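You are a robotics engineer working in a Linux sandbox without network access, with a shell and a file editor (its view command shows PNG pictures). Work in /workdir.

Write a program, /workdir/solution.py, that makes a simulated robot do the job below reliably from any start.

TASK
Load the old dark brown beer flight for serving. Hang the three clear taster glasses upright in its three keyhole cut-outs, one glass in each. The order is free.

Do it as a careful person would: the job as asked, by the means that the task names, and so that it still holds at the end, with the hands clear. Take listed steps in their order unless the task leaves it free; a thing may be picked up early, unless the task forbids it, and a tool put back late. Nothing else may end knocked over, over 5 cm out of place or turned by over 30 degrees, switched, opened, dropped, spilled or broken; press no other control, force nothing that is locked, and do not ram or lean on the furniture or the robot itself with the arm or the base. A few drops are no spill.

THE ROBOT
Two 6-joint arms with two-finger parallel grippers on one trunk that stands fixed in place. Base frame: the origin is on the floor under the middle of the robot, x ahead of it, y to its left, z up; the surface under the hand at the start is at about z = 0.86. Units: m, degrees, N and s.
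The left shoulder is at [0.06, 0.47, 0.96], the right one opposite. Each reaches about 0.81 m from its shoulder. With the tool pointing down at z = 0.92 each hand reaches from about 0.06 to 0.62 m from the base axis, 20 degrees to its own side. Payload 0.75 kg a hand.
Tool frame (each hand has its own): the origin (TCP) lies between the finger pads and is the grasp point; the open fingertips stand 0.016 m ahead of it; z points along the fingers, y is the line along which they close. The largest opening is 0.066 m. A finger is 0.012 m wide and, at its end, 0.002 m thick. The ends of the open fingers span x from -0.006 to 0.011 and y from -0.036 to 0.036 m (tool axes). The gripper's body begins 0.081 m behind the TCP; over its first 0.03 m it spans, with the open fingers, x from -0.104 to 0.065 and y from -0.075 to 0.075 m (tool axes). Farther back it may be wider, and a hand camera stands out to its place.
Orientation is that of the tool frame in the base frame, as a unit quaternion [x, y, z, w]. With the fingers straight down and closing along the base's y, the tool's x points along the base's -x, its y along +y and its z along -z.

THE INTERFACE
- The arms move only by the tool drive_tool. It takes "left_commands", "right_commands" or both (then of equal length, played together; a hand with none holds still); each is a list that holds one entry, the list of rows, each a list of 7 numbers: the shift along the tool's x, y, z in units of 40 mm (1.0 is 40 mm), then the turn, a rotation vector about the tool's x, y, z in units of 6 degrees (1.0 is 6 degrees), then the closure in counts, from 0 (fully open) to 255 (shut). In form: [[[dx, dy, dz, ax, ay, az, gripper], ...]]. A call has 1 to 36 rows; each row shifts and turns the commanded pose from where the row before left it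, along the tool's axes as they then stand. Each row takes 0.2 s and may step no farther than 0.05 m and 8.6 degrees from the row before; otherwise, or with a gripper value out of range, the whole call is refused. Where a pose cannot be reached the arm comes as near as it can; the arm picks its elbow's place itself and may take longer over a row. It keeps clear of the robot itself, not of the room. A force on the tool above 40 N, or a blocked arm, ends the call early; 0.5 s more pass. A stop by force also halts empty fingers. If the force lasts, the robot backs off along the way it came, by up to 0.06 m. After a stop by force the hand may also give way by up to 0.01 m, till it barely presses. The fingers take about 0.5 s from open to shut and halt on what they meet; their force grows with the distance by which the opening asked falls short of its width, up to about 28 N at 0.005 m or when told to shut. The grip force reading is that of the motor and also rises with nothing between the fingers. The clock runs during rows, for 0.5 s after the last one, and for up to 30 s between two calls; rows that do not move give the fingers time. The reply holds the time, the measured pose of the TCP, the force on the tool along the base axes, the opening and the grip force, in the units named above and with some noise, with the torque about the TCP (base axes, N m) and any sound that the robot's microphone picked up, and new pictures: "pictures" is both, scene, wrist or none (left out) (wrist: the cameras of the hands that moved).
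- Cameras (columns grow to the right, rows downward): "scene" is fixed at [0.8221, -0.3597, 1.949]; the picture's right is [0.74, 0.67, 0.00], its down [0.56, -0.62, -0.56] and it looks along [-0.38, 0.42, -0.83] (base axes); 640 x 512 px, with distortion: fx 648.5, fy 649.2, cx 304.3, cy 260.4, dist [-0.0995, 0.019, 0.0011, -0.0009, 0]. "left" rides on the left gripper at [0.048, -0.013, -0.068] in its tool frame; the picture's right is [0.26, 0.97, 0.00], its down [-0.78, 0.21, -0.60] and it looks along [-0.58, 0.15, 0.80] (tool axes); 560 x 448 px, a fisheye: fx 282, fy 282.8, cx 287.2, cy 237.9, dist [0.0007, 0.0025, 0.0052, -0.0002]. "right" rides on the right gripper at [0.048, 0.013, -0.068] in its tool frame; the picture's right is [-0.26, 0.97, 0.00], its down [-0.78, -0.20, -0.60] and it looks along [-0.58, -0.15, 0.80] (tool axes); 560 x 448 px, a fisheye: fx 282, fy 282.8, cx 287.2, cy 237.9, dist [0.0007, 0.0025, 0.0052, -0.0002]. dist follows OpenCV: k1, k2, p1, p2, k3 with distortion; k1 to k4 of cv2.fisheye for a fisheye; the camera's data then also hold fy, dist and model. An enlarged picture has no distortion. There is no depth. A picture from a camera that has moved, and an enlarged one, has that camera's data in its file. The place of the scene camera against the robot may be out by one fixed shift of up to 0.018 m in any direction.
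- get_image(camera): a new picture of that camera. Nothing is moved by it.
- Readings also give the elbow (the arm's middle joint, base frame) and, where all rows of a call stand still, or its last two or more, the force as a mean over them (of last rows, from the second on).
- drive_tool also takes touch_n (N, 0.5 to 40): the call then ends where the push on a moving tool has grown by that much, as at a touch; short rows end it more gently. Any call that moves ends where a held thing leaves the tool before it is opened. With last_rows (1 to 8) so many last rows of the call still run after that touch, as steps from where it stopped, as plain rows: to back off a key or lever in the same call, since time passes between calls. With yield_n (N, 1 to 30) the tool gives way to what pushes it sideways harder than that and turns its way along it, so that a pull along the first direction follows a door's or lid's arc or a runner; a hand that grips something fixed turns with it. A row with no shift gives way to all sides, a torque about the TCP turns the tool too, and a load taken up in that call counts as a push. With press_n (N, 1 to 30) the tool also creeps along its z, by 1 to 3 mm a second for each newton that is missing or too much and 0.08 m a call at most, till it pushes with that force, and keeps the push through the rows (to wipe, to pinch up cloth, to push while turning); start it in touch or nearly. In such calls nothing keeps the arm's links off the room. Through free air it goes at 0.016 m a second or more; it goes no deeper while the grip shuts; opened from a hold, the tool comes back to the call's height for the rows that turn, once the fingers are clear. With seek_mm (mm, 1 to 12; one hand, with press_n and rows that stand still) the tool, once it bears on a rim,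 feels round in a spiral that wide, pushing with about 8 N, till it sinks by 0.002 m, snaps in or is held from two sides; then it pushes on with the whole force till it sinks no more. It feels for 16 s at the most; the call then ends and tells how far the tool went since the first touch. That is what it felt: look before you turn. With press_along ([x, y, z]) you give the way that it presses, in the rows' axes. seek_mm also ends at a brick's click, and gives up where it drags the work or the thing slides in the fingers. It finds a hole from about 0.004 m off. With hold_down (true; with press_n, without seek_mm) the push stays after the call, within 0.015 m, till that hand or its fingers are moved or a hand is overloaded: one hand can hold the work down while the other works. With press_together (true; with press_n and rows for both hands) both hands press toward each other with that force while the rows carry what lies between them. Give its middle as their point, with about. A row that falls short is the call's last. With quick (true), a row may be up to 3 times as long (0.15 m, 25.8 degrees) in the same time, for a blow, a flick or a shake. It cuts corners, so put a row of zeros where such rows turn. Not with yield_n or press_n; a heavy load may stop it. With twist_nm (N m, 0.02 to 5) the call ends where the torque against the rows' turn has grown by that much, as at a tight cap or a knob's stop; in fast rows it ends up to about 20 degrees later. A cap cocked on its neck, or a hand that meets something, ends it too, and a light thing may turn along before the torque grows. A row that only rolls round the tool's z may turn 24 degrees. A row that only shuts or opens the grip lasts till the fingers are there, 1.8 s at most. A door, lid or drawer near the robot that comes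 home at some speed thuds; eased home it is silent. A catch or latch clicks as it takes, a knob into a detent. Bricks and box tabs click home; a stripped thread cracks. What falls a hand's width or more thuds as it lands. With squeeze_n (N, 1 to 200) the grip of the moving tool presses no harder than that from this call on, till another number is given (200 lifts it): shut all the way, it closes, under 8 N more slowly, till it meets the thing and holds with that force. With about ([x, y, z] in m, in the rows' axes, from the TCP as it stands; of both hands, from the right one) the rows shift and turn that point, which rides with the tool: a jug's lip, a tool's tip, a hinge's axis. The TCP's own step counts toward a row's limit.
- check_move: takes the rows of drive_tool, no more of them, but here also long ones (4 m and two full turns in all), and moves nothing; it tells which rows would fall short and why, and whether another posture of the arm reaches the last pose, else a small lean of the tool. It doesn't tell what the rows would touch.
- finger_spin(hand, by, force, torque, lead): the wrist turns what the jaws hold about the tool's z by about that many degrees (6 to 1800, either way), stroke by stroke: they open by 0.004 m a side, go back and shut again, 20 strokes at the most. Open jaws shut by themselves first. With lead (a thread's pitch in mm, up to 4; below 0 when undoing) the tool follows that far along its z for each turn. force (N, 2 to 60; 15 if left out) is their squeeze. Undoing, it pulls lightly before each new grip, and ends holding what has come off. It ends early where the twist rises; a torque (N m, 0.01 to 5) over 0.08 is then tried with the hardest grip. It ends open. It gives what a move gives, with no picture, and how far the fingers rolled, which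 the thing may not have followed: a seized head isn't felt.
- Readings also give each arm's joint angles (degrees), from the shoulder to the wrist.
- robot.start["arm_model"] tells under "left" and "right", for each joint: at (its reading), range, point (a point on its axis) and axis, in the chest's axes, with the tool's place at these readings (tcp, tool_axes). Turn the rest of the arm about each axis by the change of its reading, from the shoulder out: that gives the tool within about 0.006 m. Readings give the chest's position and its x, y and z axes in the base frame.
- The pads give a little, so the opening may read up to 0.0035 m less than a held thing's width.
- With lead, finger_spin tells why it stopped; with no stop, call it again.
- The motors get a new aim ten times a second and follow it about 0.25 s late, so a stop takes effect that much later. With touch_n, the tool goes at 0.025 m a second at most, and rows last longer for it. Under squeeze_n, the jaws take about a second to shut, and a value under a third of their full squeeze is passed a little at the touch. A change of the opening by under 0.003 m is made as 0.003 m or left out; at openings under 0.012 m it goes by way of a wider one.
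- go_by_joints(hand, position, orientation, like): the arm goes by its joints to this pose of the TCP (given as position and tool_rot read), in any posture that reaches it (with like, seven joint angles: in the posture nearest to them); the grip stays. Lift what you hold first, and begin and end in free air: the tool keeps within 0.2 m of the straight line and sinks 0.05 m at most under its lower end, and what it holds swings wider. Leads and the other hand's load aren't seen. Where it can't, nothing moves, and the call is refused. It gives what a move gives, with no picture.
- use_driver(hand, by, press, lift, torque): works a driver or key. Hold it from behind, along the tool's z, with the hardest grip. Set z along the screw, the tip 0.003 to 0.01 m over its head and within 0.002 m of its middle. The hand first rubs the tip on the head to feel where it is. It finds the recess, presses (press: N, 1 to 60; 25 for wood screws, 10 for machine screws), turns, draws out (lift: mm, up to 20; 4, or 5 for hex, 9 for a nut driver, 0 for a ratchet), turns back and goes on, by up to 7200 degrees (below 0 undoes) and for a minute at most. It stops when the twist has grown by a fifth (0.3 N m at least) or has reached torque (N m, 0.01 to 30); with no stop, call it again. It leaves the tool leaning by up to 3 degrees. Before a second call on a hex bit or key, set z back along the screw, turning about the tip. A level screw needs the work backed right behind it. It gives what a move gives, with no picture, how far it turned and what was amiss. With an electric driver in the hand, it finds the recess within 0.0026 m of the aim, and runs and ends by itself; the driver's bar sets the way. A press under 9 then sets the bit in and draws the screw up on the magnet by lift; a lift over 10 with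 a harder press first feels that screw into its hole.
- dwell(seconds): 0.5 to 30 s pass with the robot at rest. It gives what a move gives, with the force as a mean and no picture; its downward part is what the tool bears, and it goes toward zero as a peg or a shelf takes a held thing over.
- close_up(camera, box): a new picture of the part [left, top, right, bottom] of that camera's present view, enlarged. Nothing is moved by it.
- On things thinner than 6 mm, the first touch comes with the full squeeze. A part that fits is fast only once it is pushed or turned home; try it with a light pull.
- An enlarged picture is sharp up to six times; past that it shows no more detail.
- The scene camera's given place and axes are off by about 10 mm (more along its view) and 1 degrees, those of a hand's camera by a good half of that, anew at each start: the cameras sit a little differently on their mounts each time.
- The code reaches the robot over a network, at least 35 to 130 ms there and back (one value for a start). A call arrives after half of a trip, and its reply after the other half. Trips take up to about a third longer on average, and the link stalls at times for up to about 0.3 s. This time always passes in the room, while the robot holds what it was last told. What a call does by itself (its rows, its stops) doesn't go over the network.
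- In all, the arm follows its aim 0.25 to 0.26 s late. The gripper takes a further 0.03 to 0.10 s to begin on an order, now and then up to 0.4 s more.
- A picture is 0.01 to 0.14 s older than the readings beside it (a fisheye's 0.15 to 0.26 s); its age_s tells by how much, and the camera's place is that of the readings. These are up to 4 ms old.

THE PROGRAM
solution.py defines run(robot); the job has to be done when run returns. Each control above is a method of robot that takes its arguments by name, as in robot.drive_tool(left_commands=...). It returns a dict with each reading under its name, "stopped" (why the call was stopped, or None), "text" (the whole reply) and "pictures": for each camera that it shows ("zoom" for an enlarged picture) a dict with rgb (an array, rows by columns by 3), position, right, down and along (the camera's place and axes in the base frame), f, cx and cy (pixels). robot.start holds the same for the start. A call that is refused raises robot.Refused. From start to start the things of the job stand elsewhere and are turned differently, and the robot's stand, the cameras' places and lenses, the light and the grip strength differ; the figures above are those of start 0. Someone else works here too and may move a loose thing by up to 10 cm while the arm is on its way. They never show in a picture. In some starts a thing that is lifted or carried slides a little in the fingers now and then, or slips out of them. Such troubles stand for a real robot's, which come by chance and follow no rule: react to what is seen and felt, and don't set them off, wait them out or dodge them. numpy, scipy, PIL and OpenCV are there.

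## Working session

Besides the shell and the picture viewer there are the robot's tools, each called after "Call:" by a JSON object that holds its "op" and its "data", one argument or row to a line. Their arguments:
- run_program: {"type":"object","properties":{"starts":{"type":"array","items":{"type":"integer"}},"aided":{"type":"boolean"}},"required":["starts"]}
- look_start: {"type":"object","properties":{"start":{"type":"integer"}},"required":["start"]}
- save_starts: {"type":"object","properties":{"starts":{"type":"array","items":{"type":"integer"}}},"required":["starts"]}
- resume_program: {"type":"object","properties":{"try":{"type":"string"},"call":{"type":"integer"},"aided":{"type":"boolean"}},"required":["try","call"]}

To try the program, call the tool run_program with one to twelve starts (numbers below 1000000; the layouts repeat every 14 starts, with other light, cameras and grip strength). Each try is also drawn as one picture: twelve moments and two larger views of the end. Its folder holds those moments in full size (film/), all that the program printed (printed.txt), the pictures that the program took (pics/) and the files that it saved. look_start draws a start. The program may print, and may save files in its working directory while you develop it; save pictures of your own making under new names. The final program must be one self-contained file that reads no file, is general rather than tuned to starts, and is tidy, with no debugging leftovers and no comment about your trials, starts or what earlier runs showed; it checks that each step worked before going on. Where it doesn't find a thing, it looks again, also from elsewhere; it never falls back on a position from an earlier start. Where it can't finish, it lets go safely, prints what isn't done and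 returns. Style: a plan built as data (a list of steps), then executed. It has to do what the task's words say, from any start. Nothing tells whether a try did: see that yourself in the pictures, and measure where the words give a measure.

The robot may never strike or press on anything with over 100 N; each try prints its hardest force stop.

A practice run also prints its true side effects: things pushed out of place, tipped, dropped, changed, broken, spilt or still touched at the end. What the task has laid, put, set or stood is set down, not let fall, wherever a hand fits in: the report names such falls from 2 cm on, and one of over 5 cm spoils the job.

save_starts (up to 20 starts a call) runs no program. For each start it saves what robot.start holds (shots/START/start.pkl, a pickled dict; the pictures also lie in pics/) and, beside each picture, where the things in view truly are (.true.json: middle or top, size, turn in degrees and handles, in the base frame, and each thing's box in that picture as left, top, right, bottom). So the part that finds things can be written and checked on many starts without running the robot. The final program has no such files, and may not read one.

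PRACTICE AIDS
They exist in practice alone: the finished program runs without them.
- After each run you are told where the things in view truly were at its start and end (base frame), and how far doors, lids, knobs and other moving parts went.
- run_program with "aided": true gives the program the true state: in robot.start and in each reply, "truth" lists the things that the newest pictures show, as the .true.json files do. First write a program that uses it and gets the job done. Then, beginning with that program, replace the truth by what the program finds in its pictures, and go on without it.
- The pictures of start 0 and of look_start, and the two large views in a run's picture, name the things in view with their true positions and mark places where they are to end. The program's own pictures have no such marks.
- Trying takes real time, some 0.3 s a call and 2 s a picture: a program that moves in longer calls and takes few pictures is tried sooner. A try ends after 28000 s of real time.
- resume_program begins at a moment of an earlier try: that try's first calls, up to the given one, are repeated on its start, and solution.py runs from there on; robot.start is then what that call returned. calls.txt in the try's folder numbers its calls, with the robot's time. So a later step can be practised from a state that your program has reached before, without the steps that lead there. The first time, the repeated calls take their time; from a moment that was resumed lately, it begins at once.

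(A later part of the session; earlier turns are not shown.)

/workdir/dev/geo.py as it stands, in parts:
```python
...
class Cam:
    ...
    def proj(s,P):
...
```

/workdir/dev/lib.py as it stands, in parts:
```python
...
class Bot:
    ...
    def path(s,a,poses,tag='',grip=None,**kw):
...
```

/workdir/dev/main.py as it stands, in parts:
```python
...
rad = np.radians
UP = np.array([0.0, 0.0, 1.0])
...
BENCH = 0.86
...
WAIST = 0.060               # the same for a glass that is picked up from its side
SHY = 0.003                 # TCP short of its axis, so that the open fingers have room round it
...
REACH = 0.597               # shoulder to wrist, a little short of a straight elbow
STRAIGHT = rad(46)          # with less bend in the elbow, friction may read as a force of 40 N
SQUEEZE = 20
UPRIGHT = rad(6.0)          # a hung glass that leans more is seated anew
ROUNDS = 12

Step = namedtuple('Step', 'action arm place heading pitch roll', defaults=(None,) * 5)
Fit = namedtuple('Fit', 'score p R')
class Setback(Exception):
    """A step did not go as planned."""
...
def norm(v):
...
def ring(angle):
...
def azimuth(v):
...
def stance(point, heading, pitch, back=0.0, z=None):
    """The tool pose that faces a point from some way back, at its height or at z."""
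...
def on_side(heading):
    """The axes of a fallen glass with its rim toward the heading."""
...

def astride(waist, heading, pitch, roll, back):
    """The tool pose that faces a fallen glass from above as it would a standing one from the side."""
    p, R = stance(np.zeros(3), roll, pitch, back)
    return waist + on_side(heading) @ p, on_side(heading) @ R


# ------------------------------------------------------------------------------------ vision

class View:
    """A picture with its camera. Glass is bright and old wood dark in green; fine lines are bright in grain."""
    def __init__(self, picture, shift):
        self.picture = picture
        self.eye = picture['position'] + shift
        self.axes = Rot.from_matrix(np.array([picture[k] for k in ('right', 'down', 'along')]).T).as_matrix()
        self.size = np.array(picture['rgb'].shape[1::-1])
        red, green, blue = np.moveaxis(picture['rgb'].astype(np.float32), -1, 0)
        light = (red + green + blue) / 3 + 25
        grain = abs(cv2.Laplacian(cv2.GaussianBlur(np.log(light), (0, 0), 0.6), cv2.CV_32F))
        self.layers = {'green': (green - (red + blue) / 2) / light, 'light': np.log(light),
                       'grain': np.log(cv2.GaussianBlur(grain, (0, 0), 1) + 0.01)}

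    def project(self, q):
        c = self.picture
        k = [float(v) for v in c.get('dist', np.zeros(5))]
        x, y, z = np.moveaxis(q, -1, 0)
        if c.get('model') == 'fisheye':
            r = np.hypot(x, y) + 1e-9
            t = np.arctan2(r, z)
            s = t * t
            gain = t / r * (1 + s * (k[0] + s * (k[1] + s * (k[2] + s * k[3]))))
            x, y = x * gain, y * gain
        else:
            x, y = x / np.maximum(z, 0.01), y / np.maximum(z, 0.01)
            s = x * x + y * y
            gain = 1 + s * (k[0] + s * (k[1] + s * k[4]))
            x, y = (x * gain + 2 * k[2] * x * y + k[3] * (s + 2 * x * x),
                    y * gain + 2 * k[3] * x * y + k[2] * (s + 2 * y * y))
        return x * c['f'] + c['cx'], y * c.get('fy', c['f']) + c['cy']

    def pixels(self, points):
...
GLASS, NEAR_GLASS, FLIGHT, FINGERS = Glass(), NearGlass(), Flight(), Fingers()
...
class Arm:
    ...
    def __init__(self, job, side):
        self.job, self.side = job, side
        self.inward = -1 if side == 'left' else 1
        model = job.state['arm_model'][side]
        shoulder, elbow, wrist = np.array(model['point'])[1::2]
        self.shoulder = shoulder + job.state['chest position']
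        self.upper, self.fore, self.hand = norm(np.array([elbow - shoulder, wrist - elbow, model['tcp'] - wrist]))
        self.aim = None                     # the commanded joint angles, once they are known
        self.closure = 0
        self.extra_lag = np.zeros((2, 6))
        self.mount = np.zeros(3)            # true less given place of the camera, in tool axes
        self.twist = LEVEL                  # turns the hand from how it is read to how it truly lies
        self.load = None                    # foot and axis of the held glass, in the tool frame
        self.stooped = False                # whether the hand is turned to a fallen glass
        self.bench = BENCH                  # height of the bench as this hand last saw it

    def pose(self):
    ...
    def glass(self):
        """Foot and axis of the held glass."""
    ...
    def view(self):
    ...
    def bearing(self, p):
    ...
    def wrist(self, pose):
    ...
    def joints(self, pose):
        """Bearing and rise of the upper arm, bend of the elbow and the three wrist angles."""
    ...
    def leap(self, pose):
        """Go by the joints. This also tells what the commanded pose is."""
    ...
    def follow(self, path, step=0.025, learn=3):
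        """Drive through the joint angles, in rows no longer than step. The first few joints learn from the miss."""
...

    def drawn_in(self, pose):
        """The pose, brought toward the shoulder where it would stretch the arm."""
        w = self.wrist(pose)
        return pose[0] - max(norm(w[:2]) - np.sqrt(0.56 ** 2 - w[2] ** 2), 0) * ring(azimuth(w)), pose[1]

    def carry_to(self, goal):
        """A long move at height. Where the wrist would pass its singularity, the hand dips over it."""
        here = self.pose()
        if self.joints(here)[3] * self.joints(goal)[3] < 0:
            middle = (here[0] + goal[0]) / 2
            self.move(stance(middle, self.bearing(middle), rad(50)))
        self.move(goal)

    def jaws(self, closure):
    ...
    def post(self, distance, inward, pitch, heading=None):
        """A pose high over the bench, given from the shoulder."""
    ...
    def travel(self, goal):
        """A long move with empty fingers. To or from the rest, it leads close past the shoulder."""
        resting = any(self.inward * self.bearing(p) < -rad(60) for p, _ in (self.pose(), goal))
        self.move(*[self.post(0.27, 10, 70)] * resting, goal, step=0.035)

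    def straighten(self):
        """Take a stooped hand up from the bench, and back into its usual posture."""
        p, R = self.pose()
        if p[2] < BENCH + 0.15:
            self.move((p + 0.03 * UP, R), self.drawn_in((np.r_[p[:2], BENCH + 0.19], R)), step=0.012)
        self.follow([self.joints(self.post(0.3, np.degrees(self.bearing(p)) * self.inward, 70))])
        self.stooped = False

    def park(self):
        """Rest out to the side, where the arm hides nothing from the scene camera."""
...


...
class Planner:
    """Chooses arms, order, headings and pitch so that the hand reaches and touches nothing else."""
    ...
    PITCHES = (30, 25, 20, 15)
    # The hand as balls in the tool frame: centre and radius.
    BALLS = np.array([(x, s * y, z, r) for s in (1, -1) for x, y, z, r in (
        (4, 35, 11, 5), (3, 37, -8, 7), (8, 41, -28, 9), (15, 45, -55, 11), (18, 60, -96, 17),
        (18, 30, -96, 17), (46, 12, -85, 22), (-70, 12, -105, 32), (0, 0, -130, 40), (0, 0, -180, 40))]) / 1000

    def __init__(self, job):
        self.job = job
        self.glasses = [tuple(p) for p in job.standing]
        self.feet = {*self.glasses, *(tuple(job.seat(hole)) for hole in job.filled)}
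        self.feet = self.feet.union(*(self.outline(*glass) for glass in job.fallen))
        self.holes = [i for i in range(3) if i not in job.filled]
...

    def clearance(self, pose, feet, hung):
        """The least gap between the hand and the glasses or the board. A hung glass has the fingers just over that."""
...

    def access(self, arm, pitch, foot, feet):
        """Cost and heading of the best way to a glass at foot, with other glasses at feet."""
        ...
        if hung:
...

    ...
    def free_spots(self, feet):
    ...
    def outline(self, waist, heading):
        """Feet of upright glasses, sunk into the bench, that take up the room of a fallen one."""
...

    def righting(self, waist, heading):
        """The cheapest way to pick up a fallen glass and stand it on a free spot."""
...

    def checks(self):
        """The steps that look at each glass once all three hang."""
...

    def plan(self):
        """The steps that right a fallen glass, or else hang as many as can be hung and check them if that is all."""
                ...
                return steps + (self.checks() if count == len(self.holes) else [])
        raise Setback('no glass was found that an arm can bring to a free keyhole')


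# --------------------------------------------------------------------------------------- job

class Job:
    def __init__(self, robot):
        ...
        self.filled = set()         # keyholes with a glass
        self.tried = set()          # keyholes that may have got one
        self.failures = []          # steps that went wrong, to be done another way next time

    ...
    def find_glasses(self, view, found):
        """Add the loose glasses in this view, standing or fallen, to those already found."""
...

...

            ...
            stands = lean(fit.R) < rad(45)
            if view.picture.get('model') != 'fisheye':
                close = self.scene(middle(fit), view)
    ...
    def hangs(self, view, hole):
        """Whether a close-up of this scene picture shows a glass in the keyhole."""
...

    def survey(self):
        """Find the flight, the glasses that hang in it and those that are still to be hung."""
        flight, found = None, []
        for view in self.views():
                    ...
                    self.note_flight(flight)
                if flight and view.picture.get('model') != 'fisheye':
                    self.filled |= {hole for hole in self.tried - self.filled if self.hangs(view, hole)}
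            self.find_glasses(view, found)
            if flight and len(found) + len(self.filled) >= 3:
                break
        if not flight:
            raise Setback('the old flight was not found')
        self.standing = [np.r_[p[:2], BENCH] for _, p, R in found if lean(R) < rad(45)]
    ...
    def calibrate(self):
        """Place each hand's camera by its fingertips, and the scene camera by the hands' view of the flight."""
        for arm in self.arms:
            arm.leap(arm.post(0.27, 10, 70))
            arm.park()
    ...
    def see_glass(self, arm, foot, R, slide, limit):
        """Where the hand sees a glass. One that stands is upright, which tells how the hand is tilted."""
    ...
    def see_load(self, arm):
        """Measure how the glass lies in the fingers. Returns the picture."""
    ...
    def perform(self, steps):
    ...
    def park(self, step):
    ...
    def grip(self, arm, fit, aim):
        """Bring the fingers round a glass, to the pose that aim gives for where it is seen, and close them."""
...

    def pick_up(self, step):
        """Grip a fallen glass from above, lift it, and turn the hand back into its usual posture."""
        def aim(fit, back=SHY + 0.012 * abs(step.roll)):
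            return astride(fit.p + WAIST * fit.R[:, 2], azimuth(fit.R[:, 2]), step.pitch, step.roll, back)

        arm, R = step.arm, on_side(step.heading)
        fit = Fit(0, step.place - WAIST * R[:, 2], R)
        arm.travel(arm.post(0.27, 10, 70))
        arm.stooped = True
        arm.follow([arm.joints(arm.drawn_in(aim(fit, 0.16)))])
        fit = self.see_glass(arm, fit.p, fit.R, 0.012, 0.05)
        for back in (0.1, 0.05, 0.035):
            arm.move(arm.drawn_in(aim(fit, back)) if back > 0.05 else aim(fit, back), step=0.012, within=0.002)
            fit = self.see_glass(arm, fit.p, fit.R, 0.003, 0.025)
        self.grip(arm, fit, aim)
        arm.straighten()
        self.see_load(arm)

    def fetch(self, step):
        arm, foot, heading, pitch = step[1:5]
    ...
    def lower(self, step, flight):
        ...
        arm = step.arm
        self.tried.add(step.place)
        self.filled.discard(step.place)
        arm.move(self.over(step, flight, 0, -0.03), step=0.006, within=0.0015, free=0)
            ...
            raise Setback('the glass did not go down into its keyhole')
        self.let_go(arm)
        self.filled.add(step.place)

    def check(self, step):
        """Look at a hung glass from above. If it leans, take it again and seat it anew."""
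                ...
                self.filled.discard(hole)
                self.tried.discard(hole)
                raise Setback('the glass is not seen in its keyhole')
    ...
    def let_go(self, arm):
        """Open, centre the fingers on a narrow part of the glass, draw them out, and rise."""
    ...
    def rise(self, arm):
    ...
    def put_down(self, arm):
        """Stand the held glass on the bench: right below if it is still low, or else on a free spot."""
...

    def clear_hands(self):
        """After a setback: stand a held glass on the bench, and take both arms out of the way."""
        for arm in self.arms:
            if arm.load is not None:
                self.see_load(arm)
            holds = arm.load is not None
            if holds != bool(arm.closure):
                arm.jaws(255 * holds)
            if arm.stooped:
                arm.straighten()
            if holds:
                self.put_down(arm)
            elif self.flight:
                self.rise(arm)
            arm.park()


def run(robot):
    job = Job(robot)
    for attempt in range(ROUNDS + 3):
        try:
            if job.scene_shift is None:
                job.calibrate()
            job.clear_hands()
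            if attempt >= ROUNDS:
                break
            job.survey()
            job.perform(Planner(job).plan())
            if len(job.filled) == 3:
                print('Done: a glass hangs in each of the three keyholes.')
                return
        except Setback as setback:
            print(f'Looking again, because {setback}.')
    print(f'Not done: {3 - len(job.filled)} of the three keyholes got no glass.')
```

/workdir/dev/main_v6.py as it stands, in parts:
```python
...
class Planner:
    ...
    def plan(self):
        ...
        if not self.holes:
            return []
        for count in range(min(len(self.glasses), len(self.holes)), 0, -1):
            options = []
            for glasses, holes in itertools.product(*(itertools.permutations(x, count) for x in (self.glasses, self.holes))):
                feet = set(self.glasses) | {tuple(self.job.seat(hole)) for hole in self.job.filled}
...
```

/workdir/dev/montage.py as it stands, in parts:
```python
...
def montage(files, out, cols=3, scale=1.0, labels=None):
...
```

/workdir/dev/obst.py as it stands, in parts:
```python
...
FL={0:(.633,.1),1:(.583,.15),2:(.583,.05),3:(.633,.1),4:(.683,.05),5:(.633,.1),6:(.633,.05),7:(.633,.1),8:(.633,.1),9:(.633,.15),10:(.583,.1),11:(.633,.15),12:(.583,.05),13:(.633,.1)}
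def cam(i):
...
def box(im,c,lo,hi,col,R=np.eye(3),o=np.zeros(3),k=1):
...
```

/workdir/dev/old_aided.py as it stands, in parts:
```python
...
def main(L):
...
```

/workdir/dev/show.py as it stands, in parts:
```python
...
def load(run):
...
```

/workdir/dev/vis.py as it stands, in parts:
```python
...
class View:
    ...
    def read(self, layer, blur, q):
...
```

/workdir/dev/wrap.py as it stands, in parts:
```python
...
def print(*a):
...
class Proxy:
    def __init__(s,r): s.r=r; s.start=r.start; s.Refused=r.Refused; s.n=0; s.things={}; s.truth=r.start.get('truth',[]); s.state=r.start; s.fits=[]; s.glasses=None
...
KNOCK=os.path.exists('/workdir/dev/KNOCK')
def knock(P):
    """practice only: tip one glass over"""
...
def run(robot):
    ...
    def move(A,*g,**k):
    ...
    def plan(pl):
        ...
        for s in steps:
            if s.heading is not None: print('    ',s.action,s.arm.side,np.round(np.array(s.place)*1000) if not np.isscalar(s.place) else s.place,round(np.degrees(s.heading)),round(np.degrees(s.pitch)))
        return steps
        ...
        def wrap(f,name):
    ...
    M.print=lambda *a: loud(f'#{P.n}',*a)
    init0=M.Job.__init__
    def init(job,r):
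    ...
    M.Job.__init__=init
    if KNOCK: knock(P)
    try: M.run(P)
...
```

View /workdir/runs/021_start11/film.png

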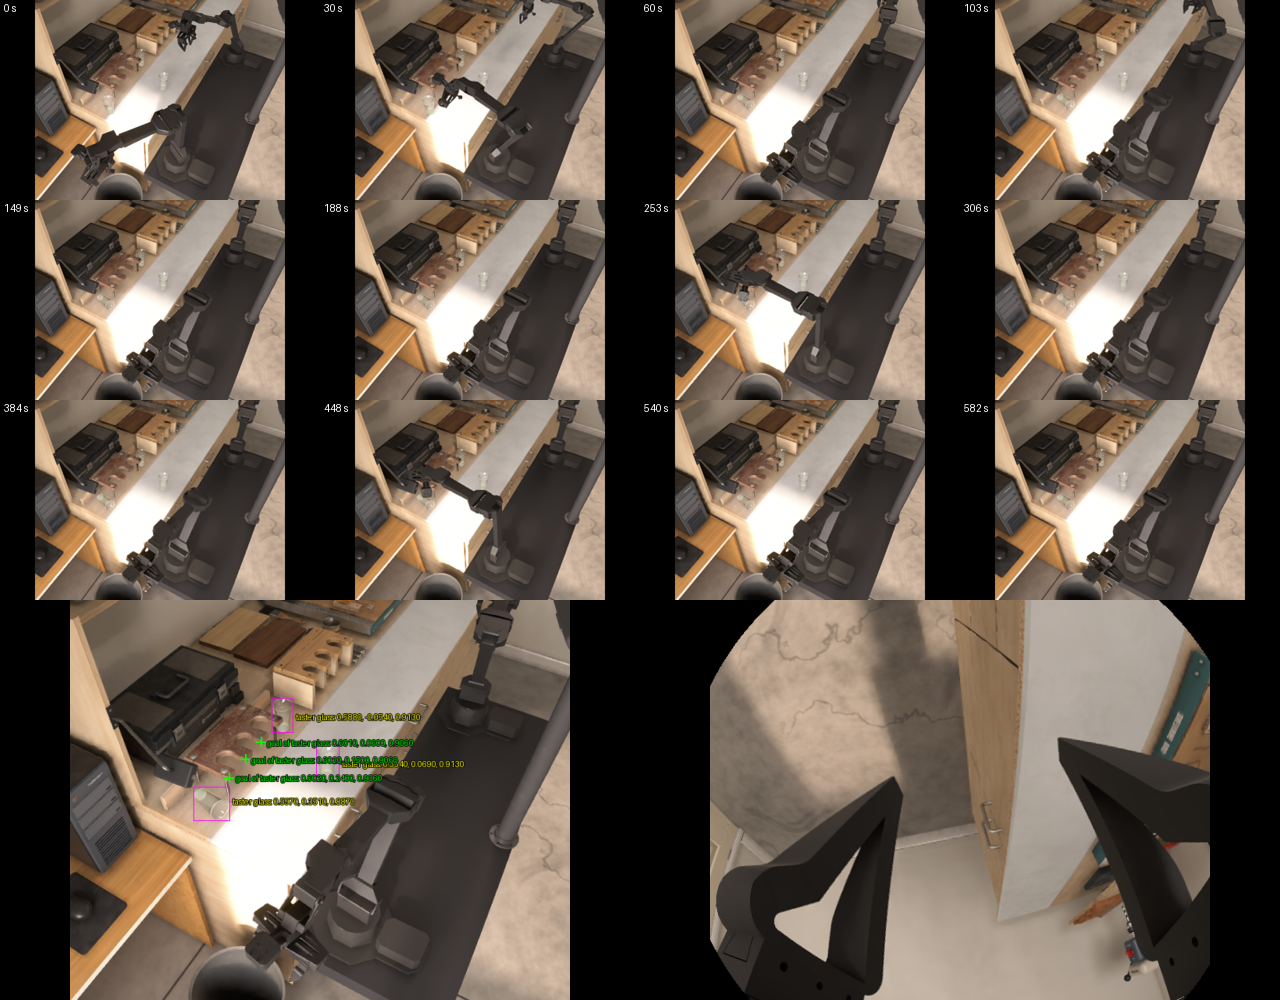

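```bash
cd /workdir && cat > dev/obst2.py <<'E'
import sys; sys.path.insert(0,'dev')
from obst import *
ims=[]
for i in (11,5,9,0,7,3):
    c=cam(i); k=2; im=cv2.resize(c.rgb,None,fx=k,fy=k,interpolation=cv2.INTER_CUBIC); im=(255*(im/255.)**0.6).astype(np.uint8); o=np.array([*FL[i],0])
    box(im,c,(-0.125,0.29,1.13),(-0.03,0.36,1.19),(255,0,0),o=o,k=k)
    box(im,c,(-0.084,-0.651,0.86),(0.078,-0.349,0.985),(0,255,0),o=o,k=k)
    box(im,c,(-0.383,-1,0.86),(0.15,0.30,0.86),(255,255,0),o=o,k=k)
    u=(c.proj(np.array([o+[-0.03,0.3,1.05]]))[0]*k).astype(int); u=np.clip(u,[320,320],[1280-320,1024-320])
    ims.append(im[u[1]-320:u[1]+320,u[0]-320:u[0]+320].copy())
montage(ims,'/tmp/m.png',3,1.0,[11,5,9,0,7,3])
E
python dev/obst2.py
```

```text
(no output)
```

View /tmp/m.png

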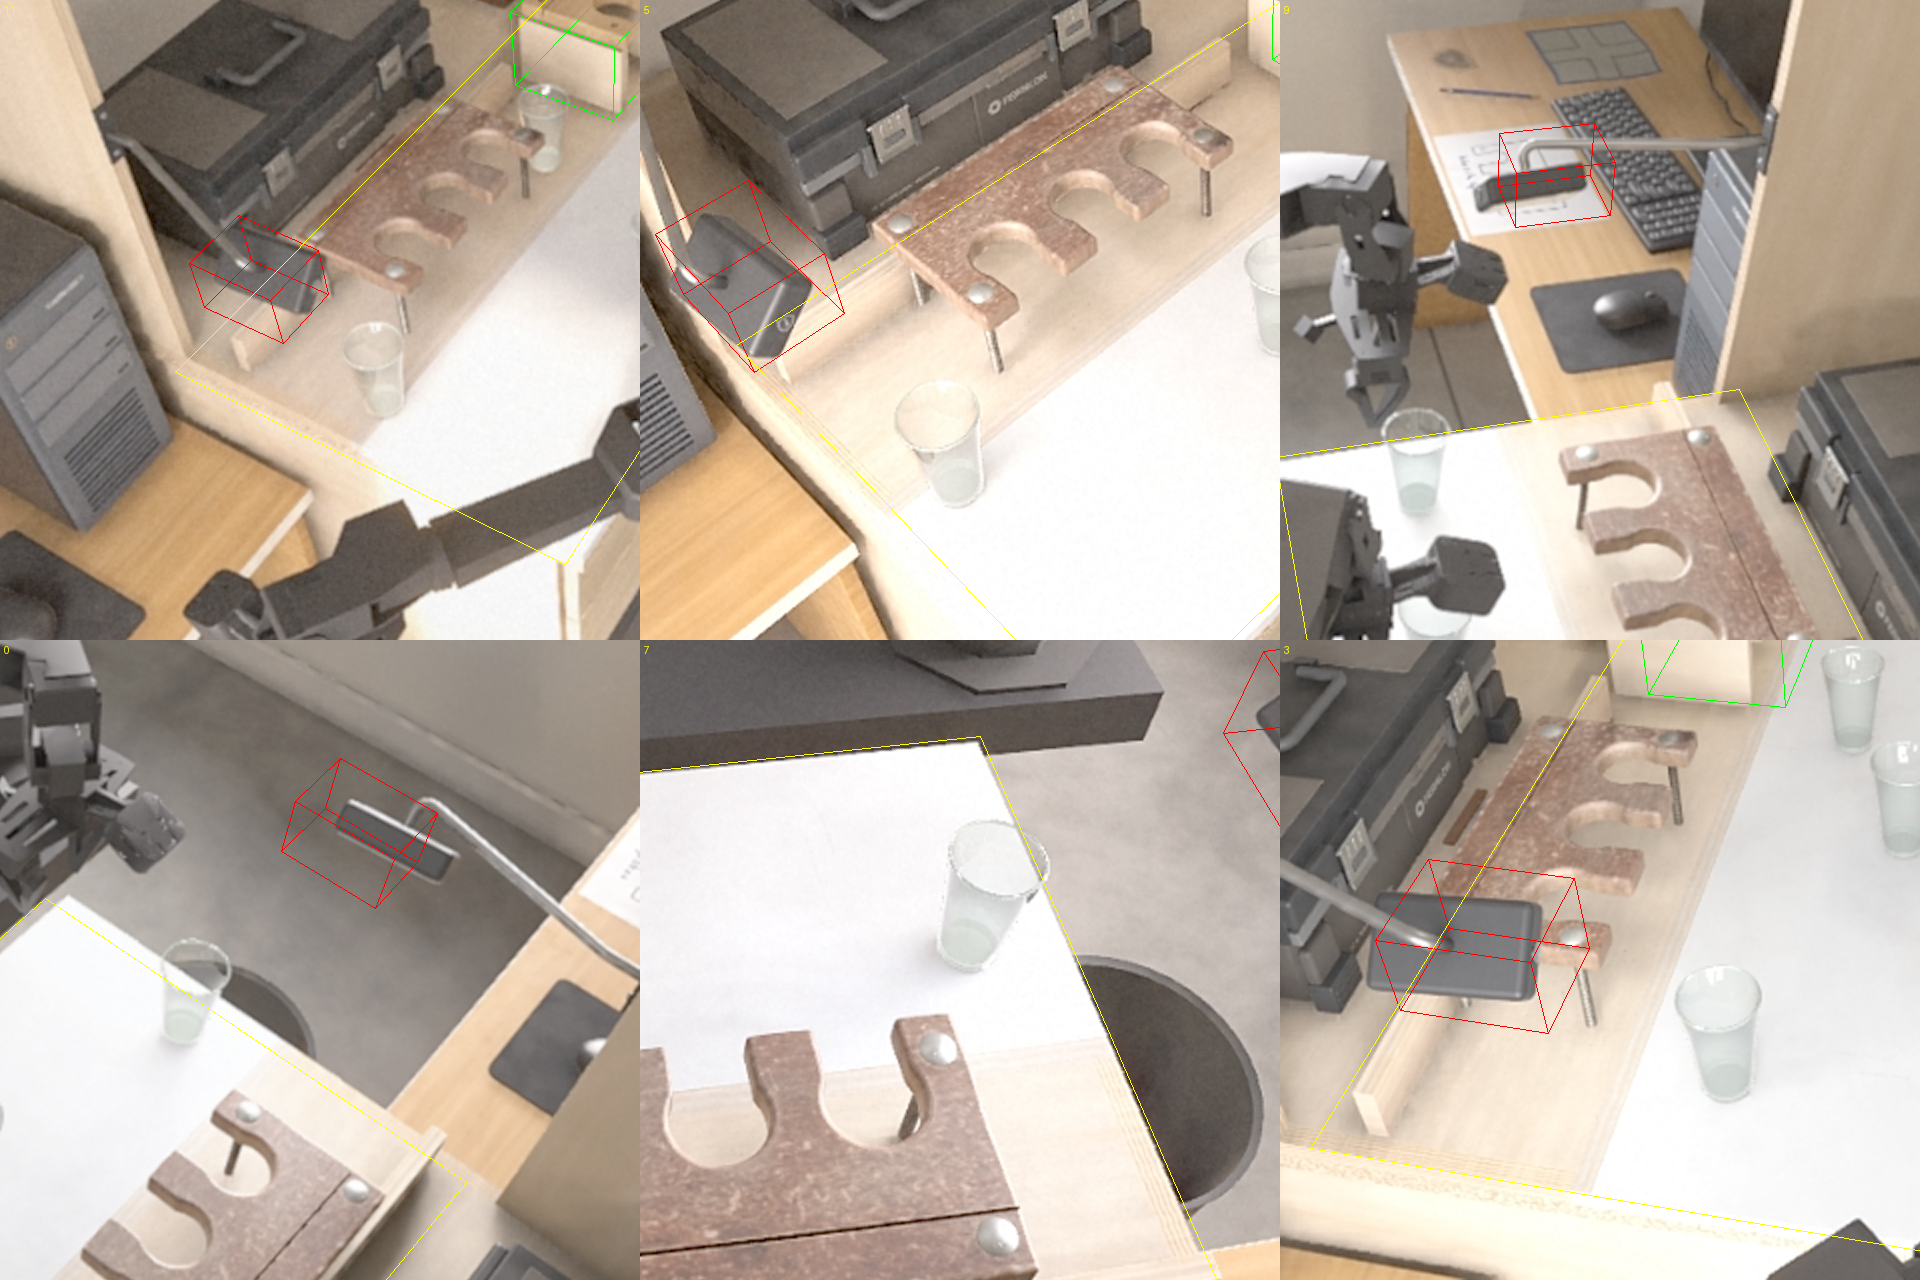

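```bash
cd /workdir && cat > dev/balls.py <<'E'
import sys,pickle; sys.path.insert(0,'dev')
import numpy as np, cv2, main as M
from montage import montage
B=np.array([(x, s * y, z, r) for s in (1, -1) for x, y, z, r in (
        (4, 35, 11, 5), (3, 37, -8, 7), (8, 41, -28, 9), (15, 45, -55, 11), (18, 60, -96, 17),
        (18, 30, -96, 17), (46, 12, -85, 22), (-50, 0, -125, 25), (-100, 0, -125, 42), (0, 0, -130, 40), (0, 0, -185, 40))]) / 1000
ims=[];lab=[]
for i in range(14):
    s=pickle.load(open(f'shots/{i}/start.pkl','rb')); v=M.View(s['pictures']['scene'],np.zeros(3)); k=3
    for side in ('left','right'):
        p=np.array(s[side+'_position']); R=M.Rot.from_quat(s[side+'_tool_rot']).as_matrix()
        c=v.pixels(p+R@[-0.03,0,-0.1])
        if not (np.all(c>50) and np.all(c<v.size-50)): continue
        im=cv2.resize(s['pictures']['scene']['rgb'],None,fx=k,fy=k,interpolation=cv2.INTER_CUBIC); im=(255*(im/255.)**0.55).astype(np.uint8)
        for b in B:
            q=p+R@b[:3]; u=v.pixels(q)*k+1
            cv2.circle(im,tuple(u.astype(int).tolist()),int(k*b[3]*v.picture['f']/M.norm(q-v.eye)),(255,0,0),1)
        u=np.clip(c*k,240,v.size*k-240).astype(int); ims.append(im[u[1]-240:u[1]+240,u[0]-240:u[0]+240].copy()); lab.append(f'{i} {side}')
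montage(ims[:12],'/tmp/m.png',4,1.0,lab)
E
python dev/balls.py
```

```text
(no output)
```

View /tmp/m.png

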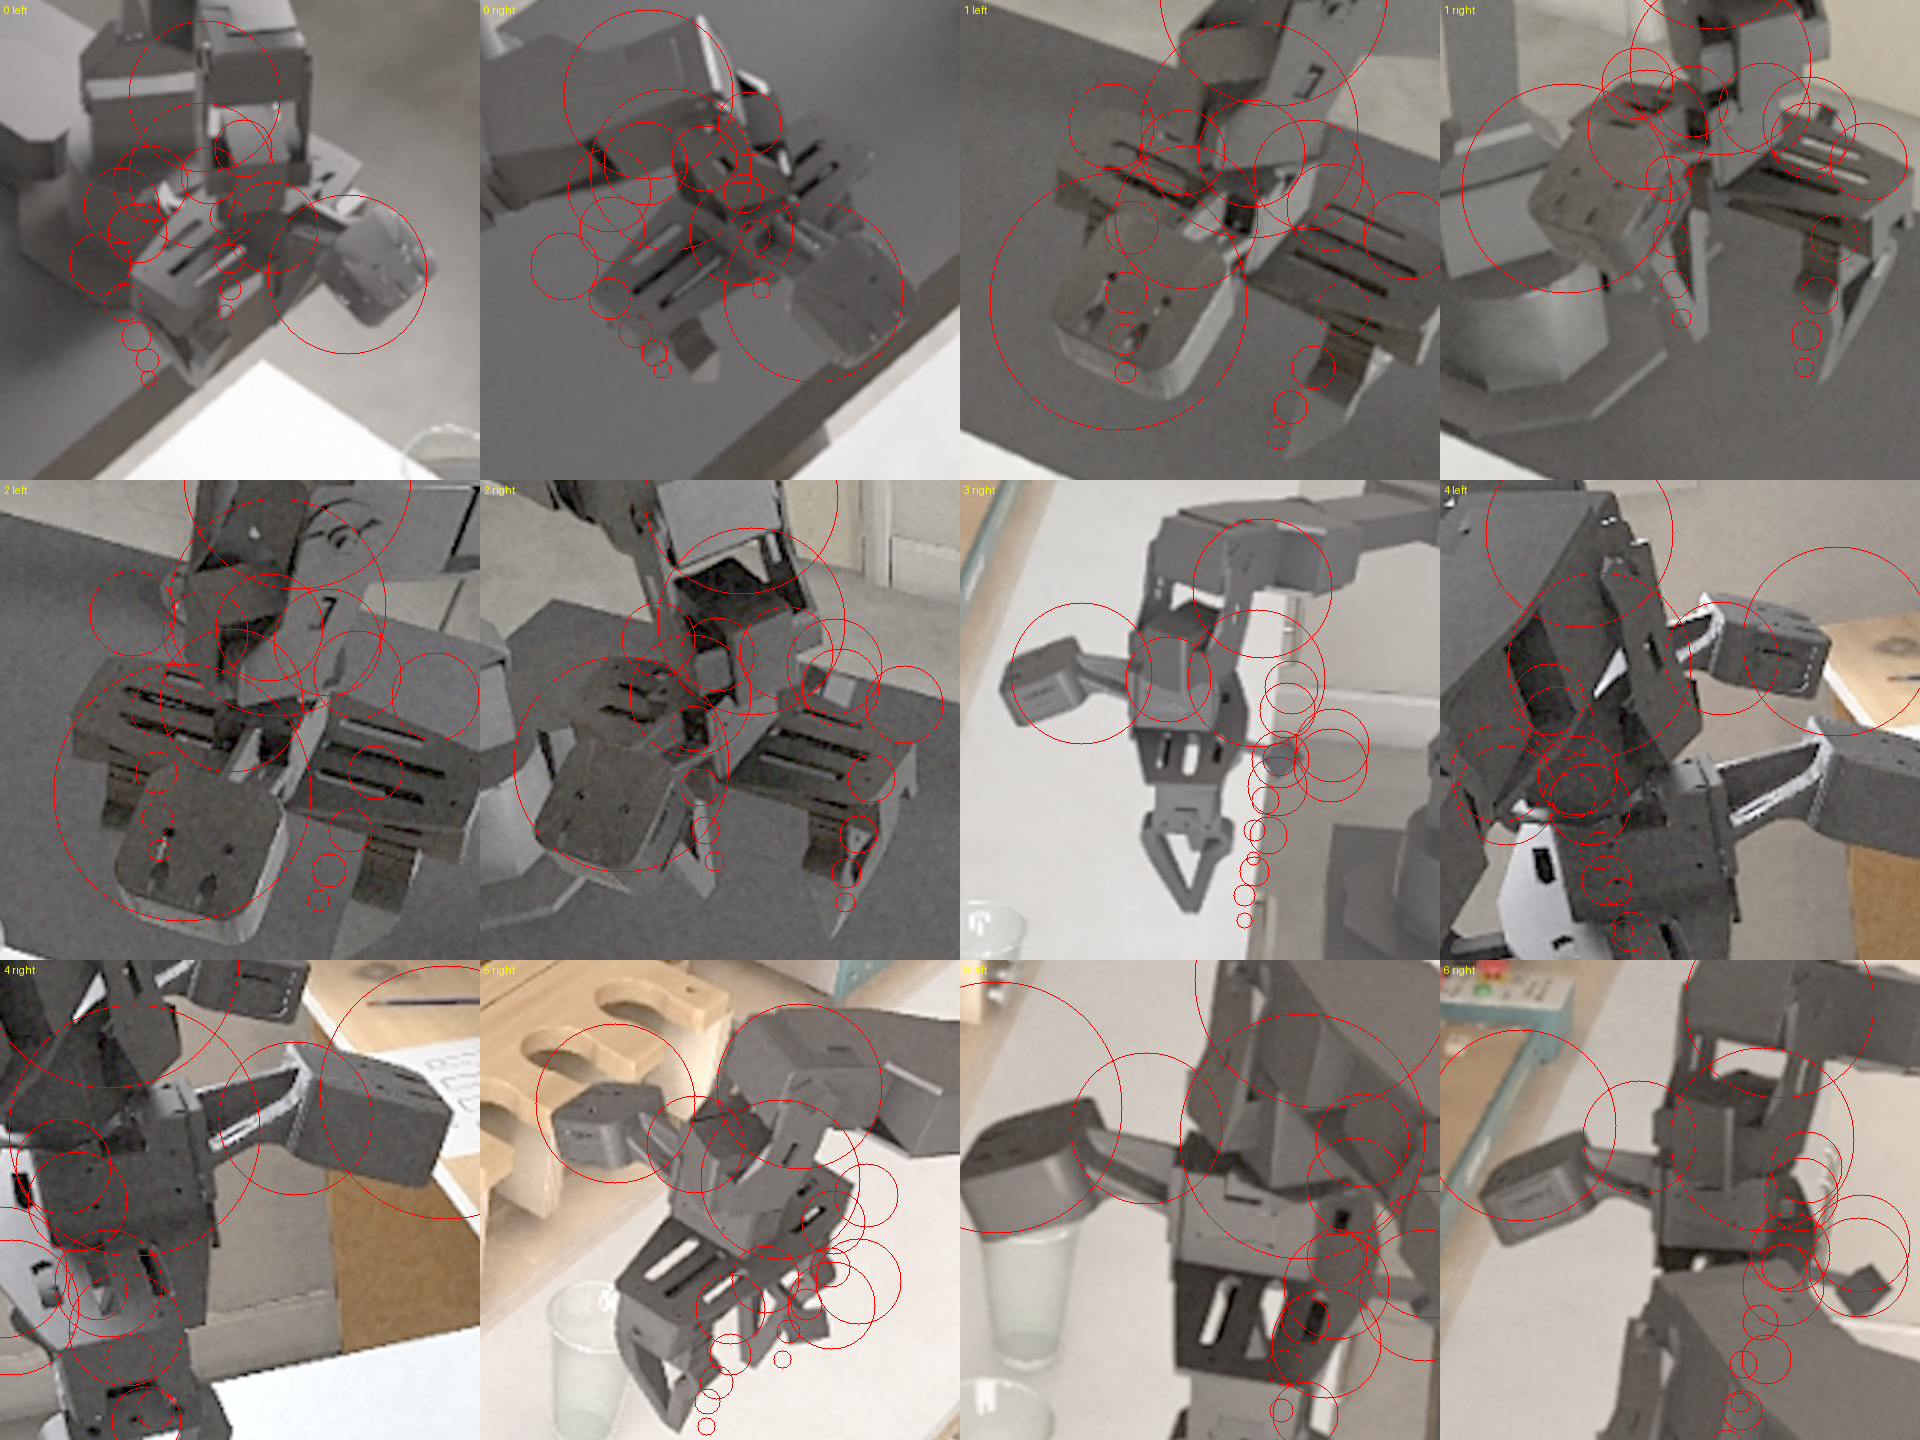

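```bash
cd /workdir && python - <<'E'
s=open('dev/main.py').read()
def rep(a,b,n=1):
    global s
    assert s.count(a)==n,(a,s.count(a))
    s=s.replace(a,b)
def cut(a,b,new=''):
    global s
    i=s.index(a); j=s.index(b,i); s=s[:i]+new+s[j:]
rep("'action arm place heading pitch roll', defaults=(None,) * 5)","'action arm place heading pitch roll draw', defaults=(None,) * 6)")
cut('def astride(','# ------------------------------------------------------------------------------------ vision')
cut('    def drawn_in(self, pose):','    def carry_to(self, goal):')
rep("self.stooped = False                # whether the hand is turned to a fallen glass","self.stooped = None                 # while it reaches for a fallen glass, the pose it came down from")
cut('    def straighten(self):','    def park(self):','''    def stoop(self, step):
        """The poses that lead down to a fallen glass, from high up and drawn toward the shoulder to astride it."""
        backs = np.array([0.16, 0.1, 0.05, 0.035, SHY + 0.012 * abs(step.roll)])
        p, R = stance(np.zeros(3), step.roll, step.pitch, backs)
        drawn = np.outer([1, 0.5, 0, 0, 0], step.draw * ring(self.bearing(step.place)))
        axes = on_side(step.heading)
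        return [(point, axes @ R) for point in step.place + p @ axes.T - drawn]

    def straighten(self):
        """Take a stooped hand back the way it came."""
        p, R = self.pose()
        if p[2] < BENCH + 0.15:
            self.move((p + max(BENCH + 0.075 - p[2], 0.005) * UP, R), self.stooped, step=0.012)
        self.follow([self.joints(self.post(*HOME))])
        self.stooped = None

''')
rep("self.post(0.27, 10, 70)","self.post(*HOME)")
rep("arm.leap(arm.post(0.27, 10, 70))","arm.leap(arm.post(*HOME))")
rep('''SQUEEZE = 20
''','''HOME = 0.27, 10, 70         # distance, inward bearing and pitch of the hand's pose close before its shoulder
SQUEEZE = 20
''')
cut("    # The hand as balls","    def __init__(self, job):\n        self.job = job\n        self.glasses",'''    # The hand as balls in the tool frame: centre and radius.
    BALLS = np.array([(x, s * y, z, r) for s in (1, -1) for x, y, z, r in (
        (4, 35, 11, 5), (3, 37, -8, 7), (8, 41, -28, 9), (15, 45, -55, 11), (18, 60, -96, 17), (-15, 60, -96, 17),
        (18, 30, -96, 17), (46, 12, -85, 22), (-82, 0, -113, 30), (0, 0, -130, 40), (0, 0, -180, 40))]) / 1000
    # Room to keep out of, as boxes in the flight's frame: the board, the work light to its left and
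    # the other flight to its right.
    BOXES = np.array([[(FLIGHT.FRONT, -FLIGHT.HALF, -1), (FLIGHT.BACK, FLIGHT.HALF, 0.004)],
                      [(-0.1, 0.285, 0.155), (1, 1, 1)], [(-0.055, -1, -1), (1, -0.345, 0.016)]])

''')
cut("    def clearance(self, pose, feet, hung):","    def access(self",'''    def clearance(self, pose, feet, hung=False):
        """The least gap between the hand and the glasses or boxes. A hung glass has the fingers just over the board."""
        balls = pose[0][:, None] + self.BALLS[:, :3] @ pose[1].transpose(0, 2, 1)
        gaps = [np.stack([norm(balls[..., :2] - foot[:2]) - GLASS.RADIUS, balls[..., 2] - foot[2] - GLASS.HEIGHT], -1)
                for foot in feet]
        local = (balls - self.job.flight[0]) @ self.job.flight[1] + np.outer(hung * (self.BALLS[:, 2] > -0.06), UP)
        gaps += [np.maximum(low - local, local - high) for low, high in self.BOXES]
        return np.min([norm(np.maximum(gap, 0)) - self.BALLS[:, 3] for gap in gaps], (0, 2))

''')
cut("    def righting(self","    def checks(self):",'''    def stooping(self, step, feet):
        """The cost of one way down to a fallen glass."""
        arm = step.arm
        down = tuple(map(np.array, zip(*arm.stoop(step))))
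        stretch, q = norm(arm.wrist(down)).max(), arm.joints(down)
        failures = [failed for failed in self.job.failures if failed[:2] == step[:2] and norm(failed.place - step.place) < 0.03]
        if (stretch > REACH or q[:, 4].min() < rad(15) or q[:, 4].max() > rad(120) or len(failures) > 2
                or abs(q[:, [3, 5]]).max() > rad(168) or np.ptp(q[:, 5]) > rad(90)):
            return np.inf
        swing = tuple(map(np.array, zip(*map(arm.place, np.linspace(arm.joints(arm.post(*HOME)), q[0], 10)))))
        clear = min(self.clearance(down, np.array(feet)).min(), self.clearance(swing, np.array(feet)).min() - 0.02)
        if clear < 0.004:
            return np.inf
        return ((5 * max(1 - clear / 0.04, 0)) ** 2 + (max(stretch - 0.555, 0) / 0.01) ** 2 + (step.roll / rad(8)) ** 2
                + (step.draw / 0.06) ** 2 + 10 * sum(abs(failed.roll - step.roll) < rad(9) for failed in failures))

    def righting(self, waist, heading):
        """The cheapest way to pick up a fallen glass and stand it on a free spot."""
        feet, options = tuple(sorted(self.feet - self.outline(waist, heading))), [(np.inf, [])]
        for arm, pitch, roll, draw in itertools.product(self.job.arms, (20, 30, 40), range(-24, 25, 6), range(0, 17, 4)):
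            first = Step('pick_up', arm, waist, heading, rad(pitch), rad(roll), draw / 100)
            cost = self.stooping(first, feet)
            for spot in self.free_spots(feet) if cost < np.inf else []:
                more, give = self.access(arm, pitch, spot, feet)
                options.append((cost + more, [first, Step('stand', arm, np.array(spot), give, rad(pitch)), Step('park', arm)]))
        return min(options, key=lambda option: option[0])

''')
cut("    def pick_up(self, step):","    def fetch(self, step):",'''    def pick_up(self, step):
        """Grip a fallen glass from above, lift it, and turn the hand back into its usual posture."""
        def way(fit):
            return arm.stoop(step._replace(place=fit.p + WAIST * fit.R[:, 2], heading=azimuth(fit.R[:, 2])))

        arm, R = step.arm, on_side(step.heading)
        arm.travel(arm.post(*HOME))
        arm.stooped = arm.stoop(step)[0]
        arm.follow([arm.joints(arm.stooped)])
        fit = self.see_glass(arm, step.place - WAIST * R[:, 2], R, 0.012, 0.05)
        for stage in (1, 2, 3):
            arm.move(way(fit)[stage], step=0.012, within=0.002)
            fit = self.see_glass(arm, fit.p, fit.R, 0.003, 0.025)
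        self.grip(arm, fit, lambda fit: way(fit)[-1])
        arm.straighten()
        self.see_load(arm)

''')
# keyholes
rep("self.tried = set()          # keyholes that may have got one","self.unsure = {0, 1, 2}     # keyholes where a missing glass may hang")
rep("< 0.015\n\n    def survey","< 0.025\n\n    def survey")
rep('''                if flight and view.picture.get('model') != 'fisheye':
                    self.filled |= {hole for hole in self.tried - self.filled if self.hangs(view, hole)}
            self.find_glasses(view, found)
''','''            self.find_glasses(view, found)
            for hole in self.unsure - self.filled if flight and not view.fisheye else ():
                if len(found) + len(self.filled) < 3 and self.hangs(view, hole):
                    self.filled.add(hole)
''')
rep("if view.picture.get('model') != 'fisheye':","if not view.fisheye:")
rep("if c.get('model') == 'fisheye':","if self.fisheye:")
rep("        self.picture = picture\n","        self.picture, self.fisheye = picture, picture.get('model') == 'fisheye'\n")
rep('''        self.tried.add(step.place)
''','''        self.unsure.add(step.place)
''')
rep("self.tried.discard(hole)","self.unsure.discard(hole)")
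rep('''        self.let_go(arm)
        self.filled.add(step.place)
''','''        self.filled.add(step.place)
        self.let_go(arm)
''')
open('dev/main.py','w').write(s)
s=open('dev/wrap.py').read()
i=s.index("    init0=M.Job.__init__"); j=s.index("    if KNOCK: knock(P)")
s=s[:i]+s[j:]
s=s.replace("round(np.degrees(s.heading)),round(np.degrees(s.pitch)))","round(np.degrees(s.heading)),round(np.degrees(s.pitch)),*([round(np.degrees(s.roll)),s.draw] if s.draw is not None else []))")
open('dev/wrap.py','w').write(s)
E
time python dev/tcover.py;  python dev/tplan.py | cut -c1-220
```

```text
0 [0.443 0.336] l.....llllll [0.394 0.067] llllllllllll [ 0.457 -0.13 ] r.rrrrrrrrrr
1 [0.35  0.194] llllllllllll [ 0.414 -0.008] ..lrrrRl...l [ 0.406 -0.144] RR...RRRRRRR
2 [0.418 0.3  ] l.....llll.l [0.284 0.005] rrrrr...rrrr [ 0.403 -0.218] rrrrrrrrrrrr
3 [0.447 0.275] .llllllllll. [ 0.346 -0.038] rrrrr...rrrl [ 0.424 -0.195] rrrrrrrrrrrr
4 [0.482 0.034] .llrrrllllll [ 0.424 -0.151] rrrrrrrrrrrr [ 0.673 -0.205] XX...XXXXXXX
5 [0.508 0.336] l.....llll.l [0.415 0.034] lllrrrllllll [ 0.416 -0.205] rrrrrrrrrrrr
6 [0.353 0.251] lll.ll.lllll [ 0.405 -0.016] rrrrrrrlllrr [ 0.425 -0.202] rrrrrrrrrrrr
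7 [0.44 0.32] ll...llllll. [ 0.405 -0.122] .rrrrrrrrrr. [ 0.526 -0.172] Rrr.X..rrrrR
8 [0.364 0.184] llllllll...l [0.338 0.076] ll......llll [ 0.382 -0.083] rrrrrrrrrrrr
9 [0.421 0.355] ll...lllllll [0.393 0.137] llllllllllll [ 0.484 -0.03 ] ...rrrrXllrr
10 [0.353 0.19 ] llllllllllll [ 0.42  -0.011] ...rrrXllr.. [ 0.491 -0.174] rrr.Xrrrrrrr
11 [0.536 0.385] ll...llll... [0.354 0.069] llllll.lllll [ 0.588 -0.054] r....XXXXXXr
12 [0.441 0.289] l.....llll.l [0.305 0.064] rrrrrr.lllll [ 0.344 -0.17 ] rrrrrrrrrrrr
13 [0.325 0.212] lllll...llll [ 0.333 -0.087] rrrrr...rrrr [ 0.505 -0.168] rrrrrrrrrrrr
410 0.9536585365853658 [ 1.084  6.59  20.155]
0 0.7s fetch l [0.394 0.067] h-35 sw15 p20 | hang l 2 h-19 sw21 p20 | fetch l [0.443 0.336] h-4 sw15 p30 | hang l 1 h-13 sw21 p30 | fetch l [ 0.457 -0.13 ] h-42 sw15 p30 | hang l 0 h-6 sw21 p30 | check l 0 h-6 sw21 p30 |
1 0.7s fetch l [0.35  0.194] h-35 sw9 p30 | hang l 2 h-19 sw21 p30 | fetch l [ 0.414 -0.008] h-32 sw21 p30 | hang l 1 h-12 sw21 p30 | fetch l [ 0.406 -0.144] h-40 sw21 p30 | hang l 0 h-10 sw15 p30 | check l 0 h-10 sw15 p
2 0.9s fetch l [0.284 0.005] h-49 sw15 p30 | hang l 1 h-19 sw21 p30 | fetch l [0.418 0.3  ] h-16 sw9 p30 | hang l 0 h-13 sw21 p30 | fetch r [ 0.403 -0.218] h21 sw-15 p30 | hang r 2 h20 sw-21 p30 | check l 0 h-13 sw21 p30
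3 1.3s fetch l [0.447 0.275] h-12 sw15 p30 | hang l 1 h-13 sw21 p30 | fetch l [ 0.346 -0.038] h-40 sw21 p30 | hang l 0 h-6 sw21 p30 | fetch r [ 0.424 -0.195] h16 sw-21 p15 | hang r 2 h21 sw-21 p15 | check l 0 h-6 sw21 p3
4 2.0s fetch l [0.482 0.034] h-31 sw15 p20 | hang l 1 h-20 sw15 p20 | fetch l [ 0.424 -0.151] h-45 sw15 p30 | hang l 0 h-14 sw15 p30 | fetch r [ 0.673 -0.205] h-4 sw-27 p15 | hang r 2 h21 sw-15 p15 | check l 0 h-14 sw15 
5 0.7s fetch l [0.508 0.336] h-2 sw15 p30 | hang l 1 h-13 sw21 p30 | fetch l [0.415 0.034] h-30 sw21 p30 | hang l 0 h-6 sw21 p30 | fetch r [ 0.416 -0.205] h16 sw-21 p15 | hang r 2 h21 sw-21 p15 | check l 0 h-6 sw21 p30 |
6 0.8s fetch l [ 0.405 -0.016] h-34 sw21 p30 | hang l 1 h-17 sw21 p30 | fetch r [ 0.425 -0.202] h21 sw-15 p30 | hang r 2 h23 sw-15 p30 | fetch l [0.353 0.251] h-28 sw9 p30 | hang l 0 h-10 sw21 p30 | check l 0 h-10 sw21 p
7 2.2s fetch l [0.44 0.32] h-7 sw15 p30 | hang l 1 h-13 sw21 p30 | fetch l [ 0.405 -0.122] h-39 sw21 p30 | hang l 0 h-6 sw21 p30 | fetch r [ 0.526 -0.172] h12 sw-21 p15 | hang r 2 h21 sw-21 p15 | check l 0 h-6 sw21 p30 |
8 0.7s fetch l [0.364 0.184] h-28 sw15 p20 | hang l 2 h-19 sw21 p20 | fetch l [0.338 0.076] h-40 sw15 p30 | hang l 1 h-13 sw21 p30 | fetch l [ 0.382 -0.083] h-39 sw21 p30 | hang l 0 h-6 sw21 p30 | check l 0 h-6 sw21 p30 
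9 0.7s fetch l [0.421 0.355] h-9 sw9 p30 | hang l 2 h-16 sw21 p30 | fetch l [0.393 0.137] h-30 sw15 p30 | hang l 1 h-10 sw21 p30 | fetch l [ 0.484 -0.03 ] h-29 sw21 p30 | hang l 0 h-8 sw15 p30 | check l 0 h-8 sw15 p30 | 
10 1.9s fetch l [0.353 0.19 ] h-29 sw15 p30 | hang l 1 h-16 sw21 p30 | fetch l [ 0.42  -0.011] h-32 sw21 p30 | hang l 0 h-9 sw21 p30 | fetch r [ 0.491 -0.174] h1 sw-33 p30 | hang r 2 h23 sw-21 p30 | check l 0 h-9 sw21 p3
11 2.6s fetch l [0.354 0.069] h-39 sw15 p30 | hang l 2 h-16 sw21 p30 | fetch r [ 0.588 -0.054] h17 sw-21 p30 | stand r [0.402 0.15 ] h46 sw-15 p30 | fetch l [0.402 0.15 ] h-28 sw15 p30 | hang l 1 h-10 sw21 p30 | fetch l 
12 0.7s fetch l [0.305 0.064] h-44 sw15 p30 | hang l 1 h-19 sw21 p30 | fetch r [ 0.344 -0.17 ] h32 sw-15 p30 | hang r 2 h20 sw-21 p30 | fetch l [0.441 0.289] h-10 sw15 p30 | hang l 0 h-13 sw21 p30 | check l 0 h-13 sw21 p
13 2.3s fetch l [0.325 0.212] h-35 sw9 p30 | hang l 1 h-13 sw21 p30 | fetch l [ 0.333 -0.087] h-43 sw21 p30 | hang l 0 h-6 sw21 p30 | fetch r [ 0.505 -0.168] h13 sw-21 p15 | hang r 2 h21 sw-21 p15 | check l 0 h-6 sw21 p3
real	1m30.854s
user	1m30.965s
sys	0m0.064s
```

```bash
cd /workdir && python - <<'E'
s=open('dev/main.py').read()
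def rep(a,b,n=1):
    global s
    assert s.count(a)==n,(a,s.count(a))
    s=s.replace(a,b)
def cut(a,b,new=''):
    global s
    i=s.index(a); j=s.index(b,i) if b else len(s); s=s[:i]+new+s[j:]
cut("    def clear_hands(self):",None,'''    def clear_hands(self):
        """After a setback: stand a held glass on the bench, and take both arms out of the way."""
        for arm in self.arms:
            if arm.load is not None:
                self.see_load(arm)
            elif arm.closure:
                arm.jaws(0)
            if arm.stooped:
                arm.straighten()
            if arm.closure:
                self.put_down(arm)
            elif arm.load is not None:
                self.let_go(arm)
            elif self.flight:
                self.rise(arm)
            arm.park()


def run(robot):
    job, stuck = Job(robot), 0
    for attempt in range(ROUNDS + 3):
        try:
            if job.scene_shift is None:
                job.calibrate()
            job.clear_hands()
            if attempt >= ROUNDS or stuck == 3:
                break
            job.survey()
            steps = Planner(job).plan()
            stuck = 0 if steps else stuck + 1
            if not steps:
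                raise Setback('no glass was found that an arm can bring to a free keyhole')
            job.perform(steps)
            if len(job.filled) == 3:
                print('Done: a glass hangs in each of the three keyholes.')
                return
        except Setback as setback:
            print(f'Looking again, because {setback}.')
    print(f'Not done: {3 - len(job.filled)} of the three keyholes got no glass.')
''')
rep("        raise Setback('no glass was found that an arm can bring to a free keyhole')\n\n\n# ----","        return []\n\n\n# ----")
rep("ROUNDS = 12","ROUNDS = 15")
open('dev/main.py','w').write(s)
E
python -c "import sys; sys.path.insert(0,'dev'); import wrap"
```

```text
(no output)
```

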